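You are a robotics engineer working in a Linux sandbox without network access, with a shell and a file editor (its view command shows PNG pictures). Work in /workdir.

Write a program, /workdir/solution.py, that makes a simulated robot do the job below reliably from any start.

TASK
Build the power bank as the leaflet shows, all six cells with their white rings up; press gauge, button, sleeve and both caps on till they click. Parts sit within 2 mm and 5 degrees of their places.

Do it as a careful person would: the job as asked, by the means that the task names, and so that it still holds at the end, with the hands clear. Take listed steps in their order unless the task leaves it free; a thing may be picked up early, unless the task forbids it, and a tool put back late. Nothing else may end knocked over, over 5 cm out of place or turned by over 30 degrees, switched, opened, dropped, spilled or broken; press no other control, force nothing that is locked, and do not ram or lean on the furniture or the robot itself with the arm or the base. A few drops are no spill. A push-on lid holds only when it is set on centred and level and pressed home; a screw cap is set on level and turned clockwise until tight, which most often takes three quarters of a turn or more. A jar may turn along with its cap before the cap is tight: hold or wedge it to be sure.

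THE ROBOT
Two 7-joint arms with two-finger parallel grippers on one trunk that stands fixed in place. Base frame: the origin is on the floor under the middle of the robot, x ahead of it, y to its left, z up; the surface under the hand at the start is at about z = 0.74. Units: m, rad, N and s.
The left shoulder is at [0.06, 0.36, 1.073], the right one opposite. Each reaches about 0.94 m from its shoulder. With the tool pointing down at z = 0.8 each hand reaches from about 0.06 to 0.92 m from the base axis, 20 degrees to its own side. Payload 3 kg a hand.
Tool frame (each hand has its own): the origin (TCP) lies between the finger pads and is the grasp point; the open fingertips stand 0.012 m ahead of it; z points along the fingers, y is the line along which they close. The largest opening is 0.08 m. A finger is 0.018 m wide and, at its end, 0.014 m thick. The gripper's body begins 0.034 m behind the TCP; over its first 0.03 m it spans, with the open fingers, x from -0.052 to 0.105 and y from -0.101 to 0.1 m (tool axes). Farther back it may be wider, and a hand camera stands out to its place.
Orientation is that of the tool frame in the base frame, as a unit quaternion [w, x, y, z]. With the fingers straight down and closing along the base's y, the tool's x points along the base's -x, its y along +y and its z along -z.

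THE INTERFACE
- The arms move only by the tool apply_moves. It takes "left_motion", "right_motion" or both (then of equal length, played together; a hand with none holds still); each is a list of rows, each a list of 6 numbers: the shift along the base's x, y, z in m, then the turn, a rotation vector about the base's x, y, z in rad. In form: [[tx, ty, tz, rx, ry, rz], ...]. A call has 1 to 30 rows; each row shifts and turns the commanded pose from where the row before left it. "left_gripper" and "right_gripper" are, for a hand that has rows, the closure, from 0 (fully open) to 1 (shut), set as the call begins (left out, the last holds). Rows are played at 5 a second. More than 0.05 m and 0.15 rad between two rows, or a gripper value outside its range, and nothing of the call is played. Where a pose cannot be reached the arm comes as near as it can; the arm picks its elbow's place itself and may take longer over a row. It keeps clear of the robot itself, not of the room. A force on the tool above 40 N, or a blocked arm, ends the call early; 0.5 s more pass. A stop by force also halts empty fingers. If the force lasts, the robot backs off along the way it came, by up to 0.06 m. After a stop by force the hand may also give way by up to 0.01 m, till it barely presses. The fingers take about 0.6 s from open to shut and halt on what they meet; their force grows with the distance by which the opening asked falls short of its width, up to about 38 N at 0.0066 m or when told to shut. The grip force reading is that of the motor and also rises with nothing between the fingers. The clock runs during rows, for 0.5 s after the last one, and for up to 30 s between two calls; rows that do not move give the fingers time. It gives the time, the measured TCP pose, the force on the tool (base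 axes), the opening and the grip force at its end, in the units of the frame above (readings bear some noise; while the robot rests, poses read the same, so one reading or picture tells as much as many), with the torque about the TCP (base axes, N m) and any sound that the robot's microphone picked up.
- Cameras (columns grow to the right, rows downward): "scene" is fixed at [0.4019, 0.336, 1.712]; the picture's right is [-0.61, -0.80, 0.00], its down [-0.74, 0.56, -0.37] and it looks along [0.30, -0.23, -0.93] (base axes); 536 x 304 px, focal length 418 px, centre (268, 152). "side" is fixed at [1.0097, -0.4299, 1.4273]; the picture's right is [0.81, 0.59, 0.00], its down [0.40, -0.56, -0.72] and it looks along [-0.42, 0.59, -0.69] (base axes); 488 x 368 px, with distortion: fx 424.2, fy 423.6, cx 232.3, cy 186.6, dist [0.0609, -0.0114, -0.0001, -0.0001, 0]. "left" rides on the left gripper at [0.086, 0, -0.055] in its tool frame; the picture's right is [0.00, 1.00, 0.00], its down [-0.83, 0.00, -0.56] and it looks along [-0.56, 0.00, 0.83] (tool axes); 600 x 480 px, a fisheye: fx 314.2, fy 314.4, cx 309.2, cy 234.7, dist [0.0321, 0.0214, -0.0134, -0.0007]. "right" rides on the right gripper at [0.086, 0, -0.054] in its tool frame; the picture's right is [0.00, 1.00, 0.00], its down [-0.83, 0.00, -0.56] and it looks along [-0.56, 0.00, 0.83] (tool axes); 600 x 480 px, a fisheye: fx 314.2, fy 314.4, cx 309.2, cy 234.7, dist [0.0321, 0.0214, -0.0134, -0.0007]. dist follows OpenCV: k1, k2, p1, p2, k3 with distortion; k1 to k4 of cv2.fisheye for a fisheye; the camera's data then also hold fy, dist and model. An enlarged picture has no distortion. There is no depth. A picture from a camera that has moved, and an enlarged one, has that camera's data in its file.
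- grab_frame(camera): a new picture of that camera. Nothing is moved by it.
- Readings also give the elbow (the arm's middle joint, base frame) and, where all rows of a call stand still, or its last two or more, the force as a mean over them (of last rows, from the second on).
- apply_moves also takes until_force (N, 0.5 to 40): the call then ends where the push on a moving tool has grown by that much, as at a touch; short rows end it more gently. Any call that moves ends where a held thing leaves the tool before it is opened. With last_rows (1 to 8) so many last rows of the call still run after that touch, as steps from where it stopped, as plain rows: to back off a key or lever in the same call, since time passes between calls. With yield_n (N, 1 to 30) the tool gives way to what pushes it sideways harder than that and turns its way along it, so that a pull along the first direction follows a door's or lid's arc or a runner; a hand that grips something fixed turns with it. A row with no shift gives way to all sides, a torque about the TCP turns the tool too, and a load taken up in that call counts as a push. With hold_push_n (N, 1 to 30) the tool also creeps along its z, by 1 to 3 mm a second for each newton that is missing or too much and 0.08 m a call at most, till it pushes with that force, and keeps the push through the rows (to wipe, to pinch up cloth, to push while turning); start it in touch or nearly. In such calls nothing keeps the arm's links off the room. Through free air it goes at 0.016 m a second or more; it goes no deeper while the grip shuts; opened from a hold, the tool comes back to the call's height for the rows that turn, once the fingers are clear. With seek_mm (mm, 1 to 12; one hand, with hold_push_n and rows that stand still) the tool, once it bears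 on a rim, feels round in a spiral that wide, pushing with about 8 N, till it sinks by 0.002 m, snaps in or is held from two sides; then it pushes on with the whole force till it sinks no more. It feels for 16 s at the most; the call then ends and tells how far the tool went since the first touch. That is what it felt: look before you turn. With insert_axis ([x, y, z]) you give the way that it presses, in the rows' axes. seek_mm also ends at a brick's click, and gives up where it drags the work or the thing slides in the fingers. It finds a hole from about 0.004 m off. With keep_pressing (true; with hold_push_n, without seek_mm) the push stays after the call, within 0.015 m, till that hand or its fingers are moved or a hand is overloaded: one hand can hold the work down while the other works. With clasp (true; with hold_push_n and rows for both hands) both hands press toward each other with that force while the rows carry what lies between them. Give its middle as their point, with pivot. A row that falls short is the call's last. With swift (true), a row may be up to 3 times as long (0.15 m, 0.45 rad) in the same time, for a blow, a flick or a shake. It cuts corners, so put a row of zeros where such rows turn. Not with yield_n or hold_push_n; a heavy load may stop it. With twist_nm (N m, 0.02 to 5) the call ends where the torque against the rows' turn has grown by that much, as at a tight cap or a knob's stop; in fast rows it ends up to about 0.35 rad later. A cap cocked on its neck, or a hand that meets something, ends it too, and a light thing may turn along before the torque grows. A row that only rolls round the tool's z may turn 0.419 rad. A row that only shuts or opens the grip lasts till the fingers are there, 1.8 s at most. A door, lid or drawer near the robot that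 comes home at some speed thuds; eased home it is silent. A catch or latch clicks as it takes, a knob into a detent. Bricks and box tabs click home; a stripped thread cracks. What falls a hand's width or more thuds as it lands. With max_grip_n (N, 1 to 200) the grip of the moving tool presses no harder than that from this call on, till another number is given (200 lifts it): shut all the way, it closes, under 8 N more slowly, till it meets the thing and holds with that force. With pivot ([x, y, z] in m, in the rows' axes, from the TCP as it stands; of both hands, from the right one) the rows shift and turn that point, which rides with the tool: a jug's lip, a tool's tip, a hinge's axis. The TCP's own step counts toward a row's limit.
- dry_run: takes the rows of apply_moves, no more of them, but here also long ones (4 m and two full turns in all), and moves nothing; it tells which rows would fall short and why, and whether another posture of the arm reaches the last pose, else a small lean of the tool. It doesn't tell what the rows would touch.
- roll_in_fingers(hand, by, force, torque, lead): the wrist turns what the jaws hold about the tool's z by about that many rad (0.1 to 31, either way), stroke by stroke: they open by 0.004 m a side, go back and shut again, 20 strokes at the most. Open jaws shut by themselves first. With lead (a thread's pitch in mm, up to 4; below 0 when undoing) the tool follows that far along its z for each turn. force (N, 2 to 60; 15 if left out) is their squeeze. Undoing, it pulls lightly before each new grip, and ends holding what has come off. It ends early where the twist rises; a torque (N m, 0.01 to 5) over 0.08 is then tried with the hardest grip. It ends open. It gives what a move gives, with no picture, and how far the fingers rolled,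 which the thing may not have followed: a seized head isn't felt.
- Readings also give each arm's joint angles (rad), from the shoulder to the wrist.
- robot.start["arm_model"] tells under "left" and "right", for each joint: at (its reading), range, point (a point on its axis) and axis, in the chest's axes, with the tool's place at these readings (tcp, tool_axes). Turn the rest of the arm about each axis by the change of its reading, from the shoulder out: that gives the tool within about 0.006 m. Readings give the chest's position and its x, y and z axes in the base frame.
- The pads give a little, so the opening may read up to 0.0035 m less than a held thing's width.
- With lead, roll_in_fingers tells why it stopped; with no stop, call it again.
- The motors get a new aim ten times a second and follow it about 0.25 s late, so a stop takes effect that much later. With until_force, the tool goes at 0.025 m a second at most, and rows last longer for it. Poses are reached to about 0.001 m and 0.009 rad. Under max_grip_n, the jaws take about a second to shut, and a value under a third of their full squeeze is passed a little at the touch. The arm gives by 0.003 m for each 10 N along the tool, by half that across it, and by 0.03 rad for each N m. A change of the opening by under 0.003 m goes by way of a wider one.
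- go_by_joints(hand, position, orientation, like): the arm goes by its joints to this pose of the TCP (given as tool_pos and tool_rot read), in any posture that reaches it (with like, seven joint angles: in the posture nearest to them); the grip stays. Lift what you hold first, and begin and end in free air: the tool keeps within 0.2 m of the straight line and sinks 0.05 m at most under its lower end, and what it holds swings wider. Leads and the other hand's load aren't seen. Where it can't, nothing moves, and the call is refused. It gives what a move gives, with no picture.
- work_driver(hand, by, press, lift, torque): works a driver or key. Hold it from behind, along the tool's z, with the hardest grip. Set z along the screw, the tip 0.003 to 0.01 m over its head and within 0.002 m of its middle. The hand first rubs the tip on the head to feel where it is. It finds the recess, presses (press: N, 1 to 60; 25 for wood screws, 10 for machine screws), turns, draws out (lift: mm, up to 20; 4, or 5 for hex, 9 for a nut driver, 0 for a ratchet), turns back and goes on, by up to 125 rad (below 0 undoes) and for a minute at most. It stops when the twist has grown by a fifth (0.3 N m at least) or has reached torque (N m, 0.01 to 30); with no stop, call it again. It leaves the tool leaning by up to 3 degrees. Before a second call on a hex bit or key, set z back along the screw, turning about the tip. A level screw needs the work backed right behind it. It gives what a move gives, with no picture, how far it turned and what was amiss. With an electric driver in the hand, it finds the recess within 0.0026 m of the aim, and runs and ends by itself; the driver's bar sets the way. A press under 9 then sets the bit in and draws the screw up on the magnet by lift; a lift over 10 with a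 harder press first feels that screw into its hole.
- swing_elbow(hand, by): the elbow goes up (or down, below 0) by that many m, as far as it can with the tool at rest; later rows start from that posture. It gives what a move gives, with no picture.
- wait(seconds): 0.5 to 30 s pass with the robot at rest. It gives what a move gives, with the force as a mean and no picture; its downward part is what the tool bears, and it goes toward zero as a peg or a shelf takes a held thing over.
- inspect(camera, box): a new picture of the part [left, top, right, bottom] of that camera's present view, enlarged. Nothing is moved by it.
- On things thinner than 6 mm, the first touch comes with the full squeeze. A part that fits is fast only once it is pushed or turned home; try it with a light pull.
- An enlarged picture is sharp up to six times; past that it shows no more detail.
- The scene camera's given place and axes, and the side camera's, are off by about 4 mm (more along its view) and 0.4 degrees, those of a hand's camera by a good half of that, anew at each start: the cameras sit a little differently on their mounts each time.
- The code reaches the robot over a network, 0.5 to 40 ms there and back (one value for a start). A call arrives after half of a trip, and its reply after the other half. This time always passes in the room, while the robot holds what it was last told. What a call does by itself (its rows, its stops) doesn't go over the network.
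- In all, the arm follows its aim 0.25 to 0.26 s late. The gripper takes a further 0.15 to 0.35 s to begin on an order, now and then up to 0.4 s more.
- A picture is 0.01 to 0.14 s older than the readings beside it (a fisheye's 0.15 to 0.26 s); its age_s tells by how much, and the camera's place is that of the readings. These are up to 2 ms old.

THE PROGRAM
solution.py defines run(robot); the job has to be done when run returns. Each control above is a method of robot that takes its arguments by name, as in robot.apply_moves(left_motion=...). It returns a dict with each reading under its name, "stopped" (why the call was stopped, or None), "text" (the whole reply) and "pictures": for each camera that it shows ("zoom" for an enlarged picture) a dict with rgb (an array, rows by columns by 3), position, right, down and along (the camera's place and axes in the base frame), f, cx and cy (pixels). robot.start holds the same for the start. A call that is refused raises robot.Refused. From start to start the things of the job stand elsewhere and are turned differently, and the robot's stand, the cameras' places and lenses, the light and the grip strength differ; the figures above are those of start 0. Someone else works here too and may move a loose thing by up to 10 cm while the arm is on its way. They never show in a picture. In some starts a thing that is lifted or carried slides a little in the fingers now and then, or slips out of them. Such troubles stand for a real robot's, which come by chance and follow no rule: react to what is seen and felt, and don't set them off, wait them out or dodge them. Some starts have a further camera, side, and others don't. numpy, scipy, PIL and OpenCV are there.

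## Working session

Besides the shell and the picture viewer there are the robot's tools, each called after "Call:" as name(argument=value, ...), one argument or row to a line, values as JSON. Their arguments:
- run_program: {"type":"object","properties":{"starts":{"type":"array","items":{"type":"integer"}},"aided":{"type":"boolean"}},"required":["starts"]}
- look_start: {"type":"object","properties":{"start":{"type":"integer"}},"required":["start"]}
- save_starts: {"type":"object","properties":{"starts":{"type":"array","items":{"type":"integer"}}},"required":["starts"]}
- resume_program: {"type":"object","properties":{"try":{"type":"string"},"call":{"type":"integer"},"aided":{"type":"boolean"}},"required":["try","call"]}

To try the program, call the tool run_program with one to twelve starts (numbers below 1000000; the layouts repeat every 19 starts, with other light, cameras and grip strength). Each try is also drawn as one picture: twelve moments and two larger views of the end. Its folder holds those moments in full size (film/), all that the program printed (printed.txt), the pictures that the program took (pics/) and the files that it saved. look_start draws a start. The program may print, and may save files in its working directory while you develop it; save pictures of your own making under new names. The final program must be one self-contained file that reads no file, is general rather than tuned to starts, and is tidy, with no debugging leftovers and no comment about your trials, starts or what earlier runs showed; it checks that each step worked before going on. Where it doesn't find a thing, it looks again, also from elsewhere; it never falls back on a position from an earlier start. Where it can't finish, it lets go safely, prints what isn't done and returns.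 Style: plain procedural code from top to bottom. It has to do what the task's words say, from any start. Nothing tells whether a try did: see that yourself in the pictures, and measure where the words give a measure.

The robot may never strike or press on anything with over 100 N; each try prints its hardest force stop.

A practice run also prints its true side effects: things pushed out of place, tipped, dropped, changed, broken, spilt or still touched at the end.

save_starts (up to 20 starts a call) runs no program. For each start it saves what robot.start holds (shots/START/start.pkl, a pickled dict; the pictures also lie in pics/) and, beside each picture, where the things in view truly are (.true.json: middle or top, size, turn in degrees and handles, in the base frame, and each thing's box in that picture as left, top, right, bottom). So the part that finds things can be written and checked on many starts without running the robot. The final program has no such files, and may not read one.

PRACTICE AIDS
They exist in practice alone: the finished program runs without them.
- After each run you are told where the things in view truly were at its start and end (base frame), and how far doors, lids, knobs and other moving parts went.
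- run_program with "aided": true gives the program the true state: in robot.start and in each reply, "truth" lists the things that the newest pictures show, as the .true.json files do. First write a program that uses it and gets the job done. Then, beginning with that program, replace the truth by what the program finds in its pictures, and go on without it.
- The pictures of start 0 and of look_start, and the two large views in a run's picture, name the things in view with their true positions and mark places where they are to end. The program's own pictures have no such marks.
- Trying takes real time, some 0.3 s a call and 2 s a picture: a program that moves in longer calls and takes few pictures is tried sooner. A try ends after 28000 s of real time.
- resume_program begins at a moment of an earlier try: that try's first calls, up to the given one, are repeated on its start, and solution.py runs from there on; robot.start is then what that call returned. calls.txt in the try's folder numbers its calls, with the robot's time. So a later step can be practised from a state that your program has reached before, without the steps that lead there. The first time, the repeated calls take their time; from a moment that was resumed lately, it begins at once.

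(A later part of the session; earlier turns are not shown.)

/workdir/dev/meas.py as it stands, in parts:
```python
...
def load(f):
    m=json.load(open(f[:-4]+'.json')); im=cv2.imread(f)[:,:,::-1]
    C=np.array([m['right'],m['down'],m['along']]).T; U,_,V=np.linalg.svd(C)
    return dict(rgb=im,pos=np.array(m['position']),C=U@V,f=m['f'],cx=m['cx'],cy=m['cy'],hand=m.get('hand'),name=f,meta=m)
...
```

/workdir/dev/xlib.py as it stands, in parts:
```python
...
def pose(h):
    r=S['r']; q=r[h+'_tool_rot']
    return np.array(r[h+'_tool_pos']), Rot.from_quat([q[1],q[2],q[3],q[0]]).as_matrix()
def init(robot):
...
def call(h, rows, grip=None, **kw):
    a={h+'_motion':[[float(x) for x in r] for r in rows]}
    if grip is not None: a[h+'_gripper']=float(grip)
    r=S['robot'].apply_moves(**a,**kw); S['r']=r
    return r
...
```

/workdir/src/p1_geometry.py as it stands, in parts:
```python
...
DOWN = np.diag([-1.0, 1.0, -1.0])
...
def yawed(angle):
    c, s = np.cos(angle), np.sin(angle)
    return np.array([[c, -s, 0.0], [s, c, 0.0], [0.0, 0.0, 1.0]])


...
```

View /workdir/pics/m.png

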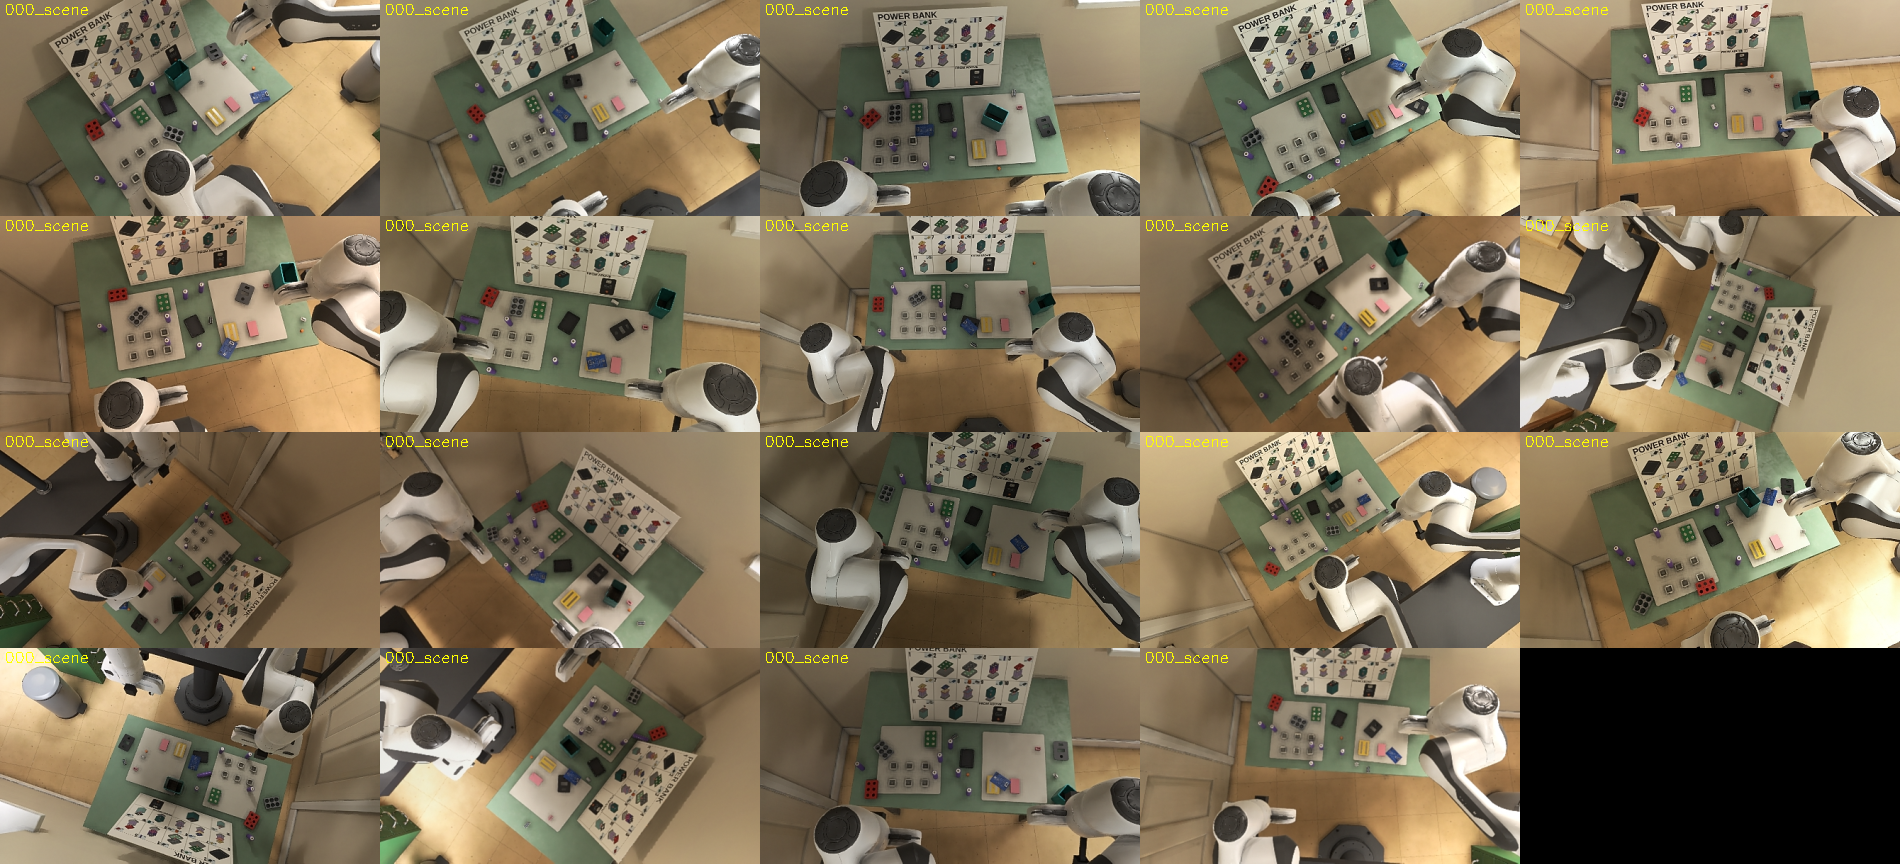

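```bash
cd /workdir && cat > dev/v2.py <<'E'
import pickle,sys,numpy as np
exec(open('src/p1_geometry.py').read()); exec(open('src/p3_arms.py').read())
np.set_printoptions(precision=1,suppress=True,linewidth=200)
for s in (0,1,2,3,4,5,6,7,13):
  d=pickle.load(open(f'runs/007_start{s}/survey.pkl','rb')); V=[v for v in d['V'] if not v.get('cal')][::2]
  out=[];k=0
  for h,cols in (('right',[-0.16]),('left',[0.08,0.32,0.56])):
    st=[(y,(0.76,y+0.10,1.055),-1.4) for y in cols]+[(y,(0.60,y,1.055),0) for y in cols[::-1]]+[(y,(0.75,y-0.10,1.055),1.25) for y in cols]
    for y,c,yaw in st:
        R=yawed(yaw)@DOWN; p=np.array(c)-R@d['mount'][h][:3,3]
        out.append((V[k]['tool'][:3,3]-p)*1e3); k+=1
  print(s,' '.join('%.1f,%.1f,%.1f|'%tuple(o) for o in out))
E
python3 dev/v2.py; cat dev/e3.py dev/xlib.py
```

```text
0 -0.4,1.3,3.6| 2.2,0.3,-0.5| 1.6,-2.4,-2.5| -4.2,2.5,1.8| 1.4,-1.0,1.0| -2.2,-3.3,-3.4| 0.5,1.7,0.8| 0.1,0.9,3.4| -0.8,0.6,-1.6| 1.8,1.1,-2.6| -0.5,0.8,2.1| 3.0,1.4,-0.5|
1 -0.9,0.1,-0.3| -0.1,0.3,-0.5| 0.1,-1.0,-0.2| -0.0,-0.4,0.5| -1.5,-1.4,-1.0| -1.0,-1.2,0.2| -0.6,0.8,0.2| 0.0,-1.1,1.4| 0.1,-1.0,-1.5| -0.7,0.9,-0.8| -1.7,-1.2,-2.1| 1.7,3.2,0.4|
2 -0.5,-0.0,-0.2| 0.8,0.1,-0.3| 0.5,1.2,-0.7| 0.7,-0.9,0.9| 1.4,-1.5,0.4| 1.1,-1.5,1.2| -0.2,-0.5,0.9| 0.6,-0.0,0.8| 0.5,0.0,0.4| -1.3,-0.7,-0.2| -1.2,-1.6,0.8| -0.6,0.6,-0.6|
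3 -1.2,0.3,0.5| -0.0,-0.4,0.1| -0.9,-0.2,0.1| 1.0,0.7,0.1| -0.4,1.2,-1.3| 1.1,0.5,-0.5| -0.7,0.7,-0.7| -1.2,1.1,0.1| -0.1,0.8,-0.8| -0.4,-1.0,-0.7| -0.3,-0.7,-1.3| 0.9,-0.9,-0.1|
4 -1.9,-1.4,1.8| 2.0,0.4,-2.1| -0.4,0.7,-0.9| -0.3,-0.0,-1.5| 0.1,-0.8,-0.4| -0.6,1.2,0.6| -0.6,-0.3,-0.1| -2.2,0.1,1.2| 1.6,-0.4,-3.2| -0.5,-0.8,3.4| 0.5,-0.4,1.5| 2.3,-1.1,-2.3|
5 2.4,-0.7,-1.6| 0.7,-0.2,-0.7| -0.4,-0.1,-0.4| -0.7,-0.3,-0.9| -1.4,0.3,-1.2| 0.0,1.2,0.4| -0.2,-0.5,-1.3| -0.4,-0.5,-1.4| -0.4,-0.7,0.1| -0.8,0.1,-1.2| -0.0,0.9,-0.4| -1.1,-0.1,-1.4|
6 0.9,1.7,0.3| 0.8,-1.2,-0.4| -0.4,-0.9,0.4| -1.2,-0.0,-0.6| -1.7,0.1,-0.2| -0.1,-0.6,-1.6| -0.7,0.7,0.2| -0.4,0.1,-1.1| -0.0,-0.1,-0.7| -0.9,0.1,-0.6| -1.2,0.0,-0.5| -0.5,0.8,-0.2|
7 2.0,0.9,0.0| -0.7,-0.5,-1.1| -1.1,-0.9,-0.4| 0.4,2.4,-0.6| 0.2,1.2,-1.7| -0.4,1.8,-0.1| 0.1,0.1,0.4| -0.7,-0.7,-0.5| -0.8,-0.6,-0.7| 0.5,-0.9,0.3| 1.1,-0.5,0.6| 1.7,-0.7,-0.9|
13 0.9,2.4,-0.2| -1.1,-2.5,-0.9| 1.1,0.7,0.5| 2.1,1.0,-4.0| -2.3,1.1,3.6| 2.8,-2.3,-1.9| 0.3,2.1,1.1| 0.0,0.6,-1.2| 0.3,2.0,-0.1| 0.5,0.8,1.4| -0.2,-0.2,1.4| -2.3,0.4,1.4|
def run(robot):
    np.set_printoptions(suppress=True,linewidth=200)
    init(robot); h='left'; rng=np.random.default_rng(0); Z=[0]*6
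    p0,R0=pose(h); C={'c':np.r_[p0,0,0,0]}; f=open('log.txt','w')
    def go(rows,tag,**k):
        r=call(h,rows,**k); C['c']=C['c']+np.sum(rows,0)
        q,Q=pose(h); e=(np.r_[q,Rot.from_matrix(Q@DOWN.T).as_rotvec()]-C['c'])*1e3
        print(tag,e.round(1),(np.array(r['left_joint angles'])*1e3).round().astype(int),r['time'],file=f); return e*1e-3
    d=np.r_[0.68,0.1,0.9,0,0,0]-C['c']; go([d/8]*8,'go')
    for k in range(4): go([Z],'rest')
    for k in range(14): go([[0,0,0,0,0,0.0015]],'yaw+')
    for k in range(10): go([[0,0,0,0,0,-0.0015]],'yaw-')
    for k in range(14): go([[0.0001,0.00018,0,0,0,0]],'lat+')
    for k in range(10): go([[-0.0001,-0.00018,0,0,0,0]],'lat-')
    for k in range(12): go([[0,0,-0.00025,0,0,0]],'z-')
    for a in (np.array([0,0,0.006,0,0,0]),np.array([0.005,0.005,0.005,0.02,0.02,0.04])):
      for k in range(8):
        o=np.r_[0.0002,0.0002,0.0002,0.001,0.001,0.001]*(k>2)
        go([a+o,Z,-a/2,-a/2,Z],'rep')
    print(robot.dry_run(left_motion=[[0.3,0,0,0,0,0]]),file=f)
    print(robot.dry_run(left_motion=[[0.03,0,0,0,0,0.3]])['text'],file=f)
    print(robot.dry_run(left_motion=[[0.0,0,0,0,0,1.0]]*3)['text'],file=f)
    f.close()
import numpy as np, cv2, json, pickle, time
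from scipy.spatial.transform import Rotation as Rot
S = {}
def Rz(a): return Rot.from_rotvec([0,0,a]).as_matrix()
DOWN = np.diag([-1.,1.,-1.])
def pose(h):
    r=S['r']; q=r[h+'_tool_rot']
    return np.array(r[h+'_tool_pos']), Rot.from_quat([q[1],q[2],q[3],q[0]]).as_matrix()
def init(robot):
    S['robot']=robot; S['r']=robot.start; S['mount']={}; S['lens']={}
    for h in ('left','right'):
        if h not in robot.start['pictures']:
            pic=robot.grab_frame(camera=h)['pictures'][h]
        else: pic=robot.start['pictures'][h]
        p,R=pose(h)
        C=np.array([pic['right'],pic['down'],pic['along']]).T
        S['mount'][h]=(R.T@(pic['position']-p), R.T@C); S['lens'][h]=pic
def call(h, rows, grip=None, **kw):
    a={h+'_motion':[[float(x) for x in r] for r in rows]}
    if grip is not None: a[h+'_gripper']=float(grip)
    r=S['robot'].apply_moves(**a,**kw); S['r']=r
    return r
def goto(h,p,R=None,step=0.04,turn=0.13,**kw):
    p0,R0=pose(h)
    if R is None: R=R0
    d=np.array(p)-p0; w=Rot.from_matrix(R@R0.T).as_rotvec()
    n=int(max(1,np.ceil(np.linalg.norm(d)/step),np.ceil(np.linalg.norm(w)/turn)))
    row=np.r_[d,w]/n
    while n>0:
        r=call(h,[row]*min(n,30),**kw); n-=30
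        if r['stopped']: print('STOP',r['stopped']); break
    return r
def fish(h,P):
    p,R=pose(h); t,C=S['mount'][h]; L=S['lens'][h]
    v=(np.atleast_2d(P)-(p+R@t))@(R@C)
    r=np.hypot(v[:,0],v[:,1])+1e-12; th=np.arctan2(r,v[:,2]); k=L['dist']
    td=th*(1+k[0]*th**2+k[1]*th**4+k[2]*th**6+k[3]*th**8)
    return np.c_[L['cx']+L['f']*td*v[:,0]/r, L['cy']+L['fy']*td*v[:,1]/r]
def zoom(h,P,rad,tag=None):
    u=fish(h,P)[0]; p,R=pose(h); d=np.linalg.norm(p+R@S['mount'][h][0]-P)
    s=max(12,314*rad/d)
    box=[int(max(0,u[0]-s)),int(max(0,u[1]-s)),int(min(600,u[0]+s)),int(min(480,u[1]+s))]
    r=S['robot'].inspect(camera=h,box=box); z=r['pictures']['zoom']
    if tag:
        cv2.imwrite(tag+'.png',z['rgb'][:,:,::-1])
        m={k:(v.tolist() if hasattr(v,'tolist') else v) for k,v in z.items() if k!='rgb'}
        m.update(hand=h,tp=p.tolist(),tR=R.tolist(),box=box,gap=S['r'][h+'_finger_gap'])
        json.dump(m,open(tag+'.json','w'))
    return z
def view(h,P,az,el_off,dist,tilt=0.):
    """camera at angle el_off from the vertical; az is the tool's yaw"""
    R=Rz(az)@Rot.from_rotvec([0,-tilt,0]).as_matrix()@DOWN
    c=np.array(P)+dist*(Rz(az)@np.array([-np.sin(el_off),0,np.cos(el_off)]))
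    goto(h,c-R@S['mount'][h][0],R)
    call(h,[[0]*6]*2)
def thing(name,k=0):
    return [t for t in S['r']['truth'] if name in t['name']][k]
```

```bash
cd /workdir && cat > dev/e6.py <<'E'
def run(robot):
    np.set_printoptions(suppress=True,linewidth=200)
    init(robot); h='left'; rng=np.random.default_rng(0); Z=[0]*6
    p0,R0=pose(h); C={'c':np.r_[p0,0,0,0]}; f=open('log.txt','w')
    def go(rows,tag,**k):
        r=call(h,rows,**k); C['c']=C['c']+np.sum(rows,0)
        q,Q=pose(h); e=(np.r_[q,Rot.from_matrix(Q@DOWN.T).as_rotvec()]-C['c'])*1e3
        print(tag,e.round(1),r['time'],file=f); return e*1e-3
    for k in range(8):
        d=np.r_[rng.uniform(.6,.75),rng.uniform(0.1,.5),rng.uniform(.9,1.0),0,0,rng.uniform(-1,1)]-C['c']; n=int(max(np.abs(d[:3]).max()/0.028,abs(d[5])/.14))+1
        go([d/n]*n+[Z],'go'); go([Z]*3,'  rest')
        if k%2: go([[0,0,0.004,0,0,0],Z,[0,0,-.002,0,0,0],[0,0,-.002,0,0,0],Z],'  rep')
    d=np.r_[0.68,0.12,0.9,0,0,0]-C['c']; go([d/12]*12,'go')
    for k in range(8): go([[0.0003,0,0,0,0,0]],'x+')
    for k in range(8): go([[0,0.0003,0,0,0,0]],'y+')
    for k in range(8): go([[0,0,-0.001,0,0,0]],'z-')
    for k in range(8): go([[0,0,0.006,0,0,0],Z,[0,0,-.003,0,0,0],[0,0,-.003,0,0,0],Z],'rep')
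    f.close()
E
cat dev/xlib.py dev/e6.py > solution.py
```

```text
(no output)
```

Call:
run_program(
  starts=[0,13],
)

```text
start 0: the program ran to its end; ended at 68 s after 53 calls; force stops 0; side effects: none; picture: runs/008_start0/film.png
truly, at the start (base frame, m): case foot middle [0.766, 0.156, 0.745], turned -105.0 degrees; green contact board middle [0.785, 0.255, 0.755], turned -90.0 degrees; grey cell spacer middle [0.662, 0.203, 0.75], turned 123.0 degrees; red cell spacer middle [0.839, 0.408, 0.753], turned -96.0 degrees; round cell middle [0.836, 0.164, 0.772], turned 121.0 degrees; round cell middle [0.804, 0.336, 0.777], turned 125.0 degrees; round cell middle [0.867, 0.334, 0.769], turned 69.0 degrees; round cell middle [0.678, 0.477, 0.772], turned -52.0 degrees; round cell middle [0.618, 0.431, 0.777], turned 89.0 degrees; round cell middle [0.636, 0.134, 0.772], turned -62.0 degrees; yellow contact board middle [0.625, 0.052, 0.755], turned -90.0 degrees; blue power board middle [0.587, -0.125, 0.751], turned 158.0 degrees; charge gauge middle [0.742, -0.187, 0.745], turned -71.0 degrees; orange button middle [0.687, -0.184, 0.745], turned 44.0 degrees; case sleeve middle [0.816, 0.068, 0.784], turned 4.0 degrees; top cap middle [0.832, -0.111, 0.748], turned 77.0 degrees
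truly, at the end (base frame, m): case foot middle [0.766, 0.156, 0.745], turned -105.0 degrees; green contact board middle [0.785, 0.255, 0.755], turned -90.0 degrees; grey cell spacer middle [0.662, 0.203, 0.75], turned 123.0 degrees; red cell spacer middle [0.839, 0.408, 0.753], turned -96.0 degrees; round cell middle [0.836, 0.164, 0.772], turned 121.0 degrees; round cell middle [0.804, 0.336, 0.777], turned 125.0 degrees; round cell middle [0.867, 0.334, 0.769], turned 69.0 degrees; round cell middle [0.678, 0.477, 0.772], turned -52.0 degrees; round cell middle [0.618, 0.431, 0.777], turned 89.0 degrees; round cell middle [0.636, 0.134, 0.772], turned -62.0 degrees; yellow contact board middle [0.625, 0.052, 0.755], turned -90.0 degrees; blue power board middle [0.587, -0.125, 0.751], turned 158.0 degrees; charge gauge middle [0.742, -0.187, 0.745], turned -71.0 degrees; orange button middle [0.687, -0.184, 0.745], turned 44.0 degrees; case sleeve middle [0.816, 0.068, 0.784], turned 4.0 degrees; top cap middle [0.832, -0.111, 0.748], turned 77.0 degrees

start 13: the program ran to its end; ended at 69 s after 53 calls; force stops 0; side effects: none; picture: runs/008_start13/film.png
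truly, at the start (base frame, m): case foot middle [0.784, 0.164, 0.745], turned 78.0 degrees; green contact board middle [0.785, 0.255, 0.755], turned -90.0 degrees; grey cell spacer middle [0.628, 0.146, 0.746], turned 157.0 degrees; red cell spacer middle [0.626, 0.493, 0.748], turned -58.0 degrees; round cell middle [0.562, 0.227, 0.772], turned -21.0 degrees; round cell middle [0.701, 0.44, 0.777], turned 11.0 degrees; round cell middle [0.696, 0.132, 0.772], turned -12.0 degrees; round cell middle [0.867, 0.282, 0.769], turned -12.0 degrees; round cell middle [0.834, 0.351, 0.777], turned 10.0 degrees; round cell middle [0.778, 0.307, 0.777], turned -116.0 degrees; yellow contact board middle [0.635, 0.045, 0.755], turned -90.0 degrees; blue power board middle [0.679, -0.076, 0.756], turned 179.0 degrees; charge gauge middle [0.569, -0.138, 0.748], turned 179.0 degrees; orange button middle [0.564, 0.043, 0.745], turned 133.0 degrees; case sleeve middle [0.829, 0.011, 0.785], turned -176.0 degrees; top cap middle [0.727, 0.062, 0.749], turned -180.0 degrees
truly, at the end (base frame, m): case foot middle [0.784, 0.164, 0.745], turned 78.0 degrees; green contact board middle [0.785, 0.255, 0.755], turned -90.0 degrees; grey cell spacer middle [0.628, 0.146, 0.746], turned 157.0 degrees; red cell spacer middle [0.626, 0.493, 0.748], turned -58.0 degrees; round cell middle [0.562, 0.227, 0.772], turned -21.0 degrees; round cell middle [0.701, 0.44, 0.777], turned 11.0 degrees; round cell middle [0.696, 0.132, 0.772], turned -12.0 degrees; round cell middle [0.867, 0.282, 0.769], turned -12.0 degrees; round cell middle [0.834, 0.351, 0.777], turned 10.0 degrees; round cell middle [0.778, 0.307, 0.777], turned -116.0 degrees; yellow contact board middle [0.635, 0.045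, 0.755], turned -90.0 degrees; blue power board middle [0.679, -0.076, 0.756], turned 179.0 degrees; charge gauge middle [0.569, -0.138, 0.748], turned 179.0 degrees; orange button middle [0.564, 0.043, 0.745], turned 133.0 degrees; case sleeve middle [0.829, 0.011, 0.785], turned -176.0 degrees; top cap middle [0.727, 0.062, 0.749], turned -180.0 degrees
```

```bash
cd /workdir && paste <(cut -c1-60 runs/008_start0/log.txt) <(cut -c1-60 runs/008_start13/log.txt) | expand -t 62
```

```text
go [-2.1  0.8 -0.4 -2.1  0.  -2.4] 2.5                        go [-1.2 -0.8 -1.4 -4.2 -2.1 -0.6] 2.9
  rest [-2.1  0.9 -0.2 -2.1  0.  -2.4] 3.6                      rest [-1.2 -0.8 -1.1 -2.1 -4.2 -0.6] 4.0
go [-2.2 -0.3 -0.5  0.   6.1 -1. ] 6.6                        go [-1.6  0.6 -0.5 -2.   2.   0.9] 7.0
  rest [-1.6  0.4 -0.8  0.   4.  -3. ] 7.7                      rest [-1.6  0.6 -0.5 -2.   0.  -1. ] 8.1
  rep [-0.9  1.  -1.1  0.   4.  -3. ] 9.2                       rep [-1.  -0.  -0.9 -2.   0.  -1. ] 9.6
go [-0.3  1.7  0.1  2.1 -4.2  2.9] 12.1                       go [-0.8 -0.2 -1.2 -2.1  0.  -2.6] 12.6
  rest [-0.2  1.5 -0.1  2.1 -4.2  2.9] 13.2                     rest [-0.8 -0.3 -1.3 -2.1  0.   0.1] 13.7
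go [ 0.3 -1.3 -1.3  2.   2.  -3. ] 16.6                       go [-0.2 -1.6 -1.7  0.   2.   1.4] 17.0
  rest [ 0.3 -0.9 -1.2  0.   2.  -3. ] 17.7                     rest [-0.1 -1.1 -1.6  0.   0.   1.4] 18.2
  rep [ 0.1  0.8 -0.8  0.   2.  -3. ] 19.2                      rep [-1.  -0.9 -2.1  0.   0.   1.4] 19.7
go [-1.2  2.  -0.7 -4.   0.  -1.5] 21.5                       go [ 0.9  0.3 -1.8 -2.  -2.  -3.5] 22.0
  rest [-0.7  2.3 -0.8 -4.   0.  -1.5] 22.6                     rest [ 1.   0.2 -1.8 -2.  -2.  -5.5] 23.1
go [-0.2 -0.6 -0.6 -2.  -2.   0.7] 24.7                       go [-1.4 -1.8 -2.8 -2.  -2.  -3.2] 25.1
  rest [-0.1 -0.6 -0.6 -2.  -2.   0.7] 25.8                     rest [-1.1 -1.4 -3.  -2.  -2.  -5.5] 26.2
  rep [-1.1 -0.  -1.4 -2.  -2.   0.7] 27.4                      rep [-1.5 -1.3 -1.5 -2.  -2.  -5.5] 27.7
go [-1.4  1.7  0.1  2.1  0.  -1.3] 29.1                       go [-0.8  1.3 -1.1  0.   2.1 -3.1] 29.5
  rest [-1.6  1.5  0.1  0.   0.  -3.1] 30.2                     rest [-0.9  1.1 -1.  -2.1  2.1 -5.8] 30.6
go [-0.   2.9 -1.3 -4.  -2.  -0.3] 32.7                       go [-1.3  1.7 -1.4 -4.   2.   3.7] 33.1
  rest [-0.1  2.7 -1.2 -4.  -2.  -0.3] 33.8                     rest [-1.4  1.5 -1.4 -4.   0.   3.7] 34.3
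  rep [-0.6  1.9 -0.1 -4.  -2.  -0.3] 35.4                      rep [-1.4  1.4 -1.4 -4.   2.   3.7] 35.8
go [-0.7  1.8 -1.7  2.  -4.  -4. ] 38.3                       go [-0.1  1.2  0.   2.   2.   0. ] 38.7
x+ [-0.9  1.9 -1.6  0.  -4.  -6. ] 39.0                       x+ [-0.5  1.1  0.   0.   2.  -2. ] 39.5
x+ [ 0.2  1.9 -1.5  0.  -4.  -6. ] 39.7                       x+ [-0.8  1.1  0.1  0.   2.  -2. ] 40.2
x+ [-0.9  2.6 -1.4  0.  -4.  -6. ] 40.4                       x+ [-0.4  1.2 -0.7  0.   2.   0. ] 40.9
x+ [-0.4  1.9 -1.4  0.  -4.  -6. ] 41.1                       x+ [-0.7  1.  -0.7  0.   2.  -2. ] 41.7
x+ [-1.1  1.6 -1.3  0.  -4.  -6. ] 42.0                       x+ [-1.   1.1 -0.6  0.   2.  -2. ] 42.4
x+ [-1.3  1.7 -1.1  0.  -4.  -6. ] 42.7                       x+ [-1.3  1.  -0.6  0.   2.  -2. ] 43.1
x+ [-0.2  1.8 -1.1  0.  -4.  -6. ] 43.5                       x+ [-1.   1.8 -0.6  0.   2.  -2. ] 43.9
x+ [-1.1  1.7 -1.   0.  -4.  -6. ] 44.2                       x+ [-1.4  1.8 -0.7  0.   2.  -2. ] 44.6
y+ [-0.3  2.  -0.8  0.  -4.  -6. ] 44.9                       y+ [-0.6  1.1 -0.4  0.   0.  -2. ] 45.3
y+ [-0.3  1.6 -0.9  0.  -4.  -6. ] 45.6                       y+ [-0.7  0.8 -0.6  0.   2.  -2. ] 46.0
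y+ [-0.3  1.3 -0.8  0.  -4.  -6. ] 46.3                       y+ [-0.7  0.5 -0.6  0.   0.  -2. ] 46.8
y+ [-0.6  2.8 -0.9  0.  -4.  -6. ] 47.0                       y+ [-0.7  1.6  0.6  0.   0.  -2. ] 47.5
y+ [-0.6  2.4 -0.7  0.  -4.  -6. ] 47.8                       y+ [-0.7  1.3  0.4  0.   2.  -2. ] 48.2
y+ [-0.5  1.8  0.2  0.  -4.  -6. ] 48.5                       y+ [-0.6  0.6 -0.9  0.   2.  -2. ] 49.0
y+ [-1.   2.4 -0.4  0.  -4.  -6. ] 49.2                       y+ [-1.6  1.1 -0.8  0.   2.  -2. ] 49.7
y+ [-1.1  2.1 -0.4  0.  -4.  -6. ] 49.9                       y+ [-1.5  0.7 -0.7  0.   0.  -2. ] 50.4
z- [-0.5  1.6 -0.5  0.  -4.  -6. ] 50.6                       z- [-1.4  0.6 -0.9  0.   2.  -2. ] 51.2
z- [-0.4  1.6  0.4  0.  -4.  -6. ] 51.4                       z- [-1.4  0.6 -1.1  0.   2.  -2. ] 51.9
z- [-0.3  1.6 -0.7  0.  -4.  -6. ] 52.1                       z- [-2.4  1.2 -1.1  0.   2.  -2. ] 52.6
z- [-0.2  1.6 -0.5  0.  -4.  -6. ] 52.8                       z- [-2.3  1.2 -0.8  0.   2.  -2. ] 53.3
z- [ 0.3  2.2 -0.1  0.  -4.  -6. ] 53.5                       z- [-1.4  0.6 -0.9  0.   2.  -2. ] 54.1
z- [-0.1  1.8 -0.1  0.  -4.  -6. ] 54.2                       z- [-1.7  0.7 -1.   0.   2.  -2. ] 54.8
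z- [-0.8  0.9  0.9  0.  -4.  -6. ] 55.0                       z- [-1.1  1.7 -1.3  0.   2.  -2. ] 55.5
z- [-0.6  0.7  0.8  0.  -4.  -6. ] 55.7                       z- [-1.   1.7 -0.1  0.   2.  -2. ] 56.3
rep [ 0.2  1.7 -0.4  0.  -4.  -6. ] 57.2                      rep [-1.5  0.7 -0.9  0.   2.  -2. ] 57.8
rep [-0.5  0.7  0.7  0.  -4.  -6. ] 58.7                      rep [-1.9  1.  -1.6  0.   2.  -2. ] 59.3
rep [-1.1  2.  -0.1  0.  -4.  -6. ] 60.2                      rep [-2.   0.9 -0.3  0.   2.  -2. ] 60.9
rep [-1.1  2.   0.   0.  -4.  -6. ] 61.8                      rep [-0.5  1.4 -0.9  0.   2.  -2. ] 62.4
rep [-1.3  1.9 -0.2  0.  -4.  -6. ] 63.3                      rep [-0.7  1.  -1.1  0.   2.  -2. ] 63.9
rep [-0.3  2.2 -0.7  0.  -4.  -6. ] 64.8                      rep [-0.7  1.1 -1.6  0.   2.  -2. ] 65.4
rep [-0.2  2.1  0.   0.  -4.  -6. ] 66.3                      rep [-0.9  0.9 -1.1  0.   2.  -2. ] 67.0
rep [-0.1  2.  -0.3  0.  -4.  -6. ] 67.8                      rep [-1.2  1.3 -1.6  0.   2.  -2. ] 68.5
```

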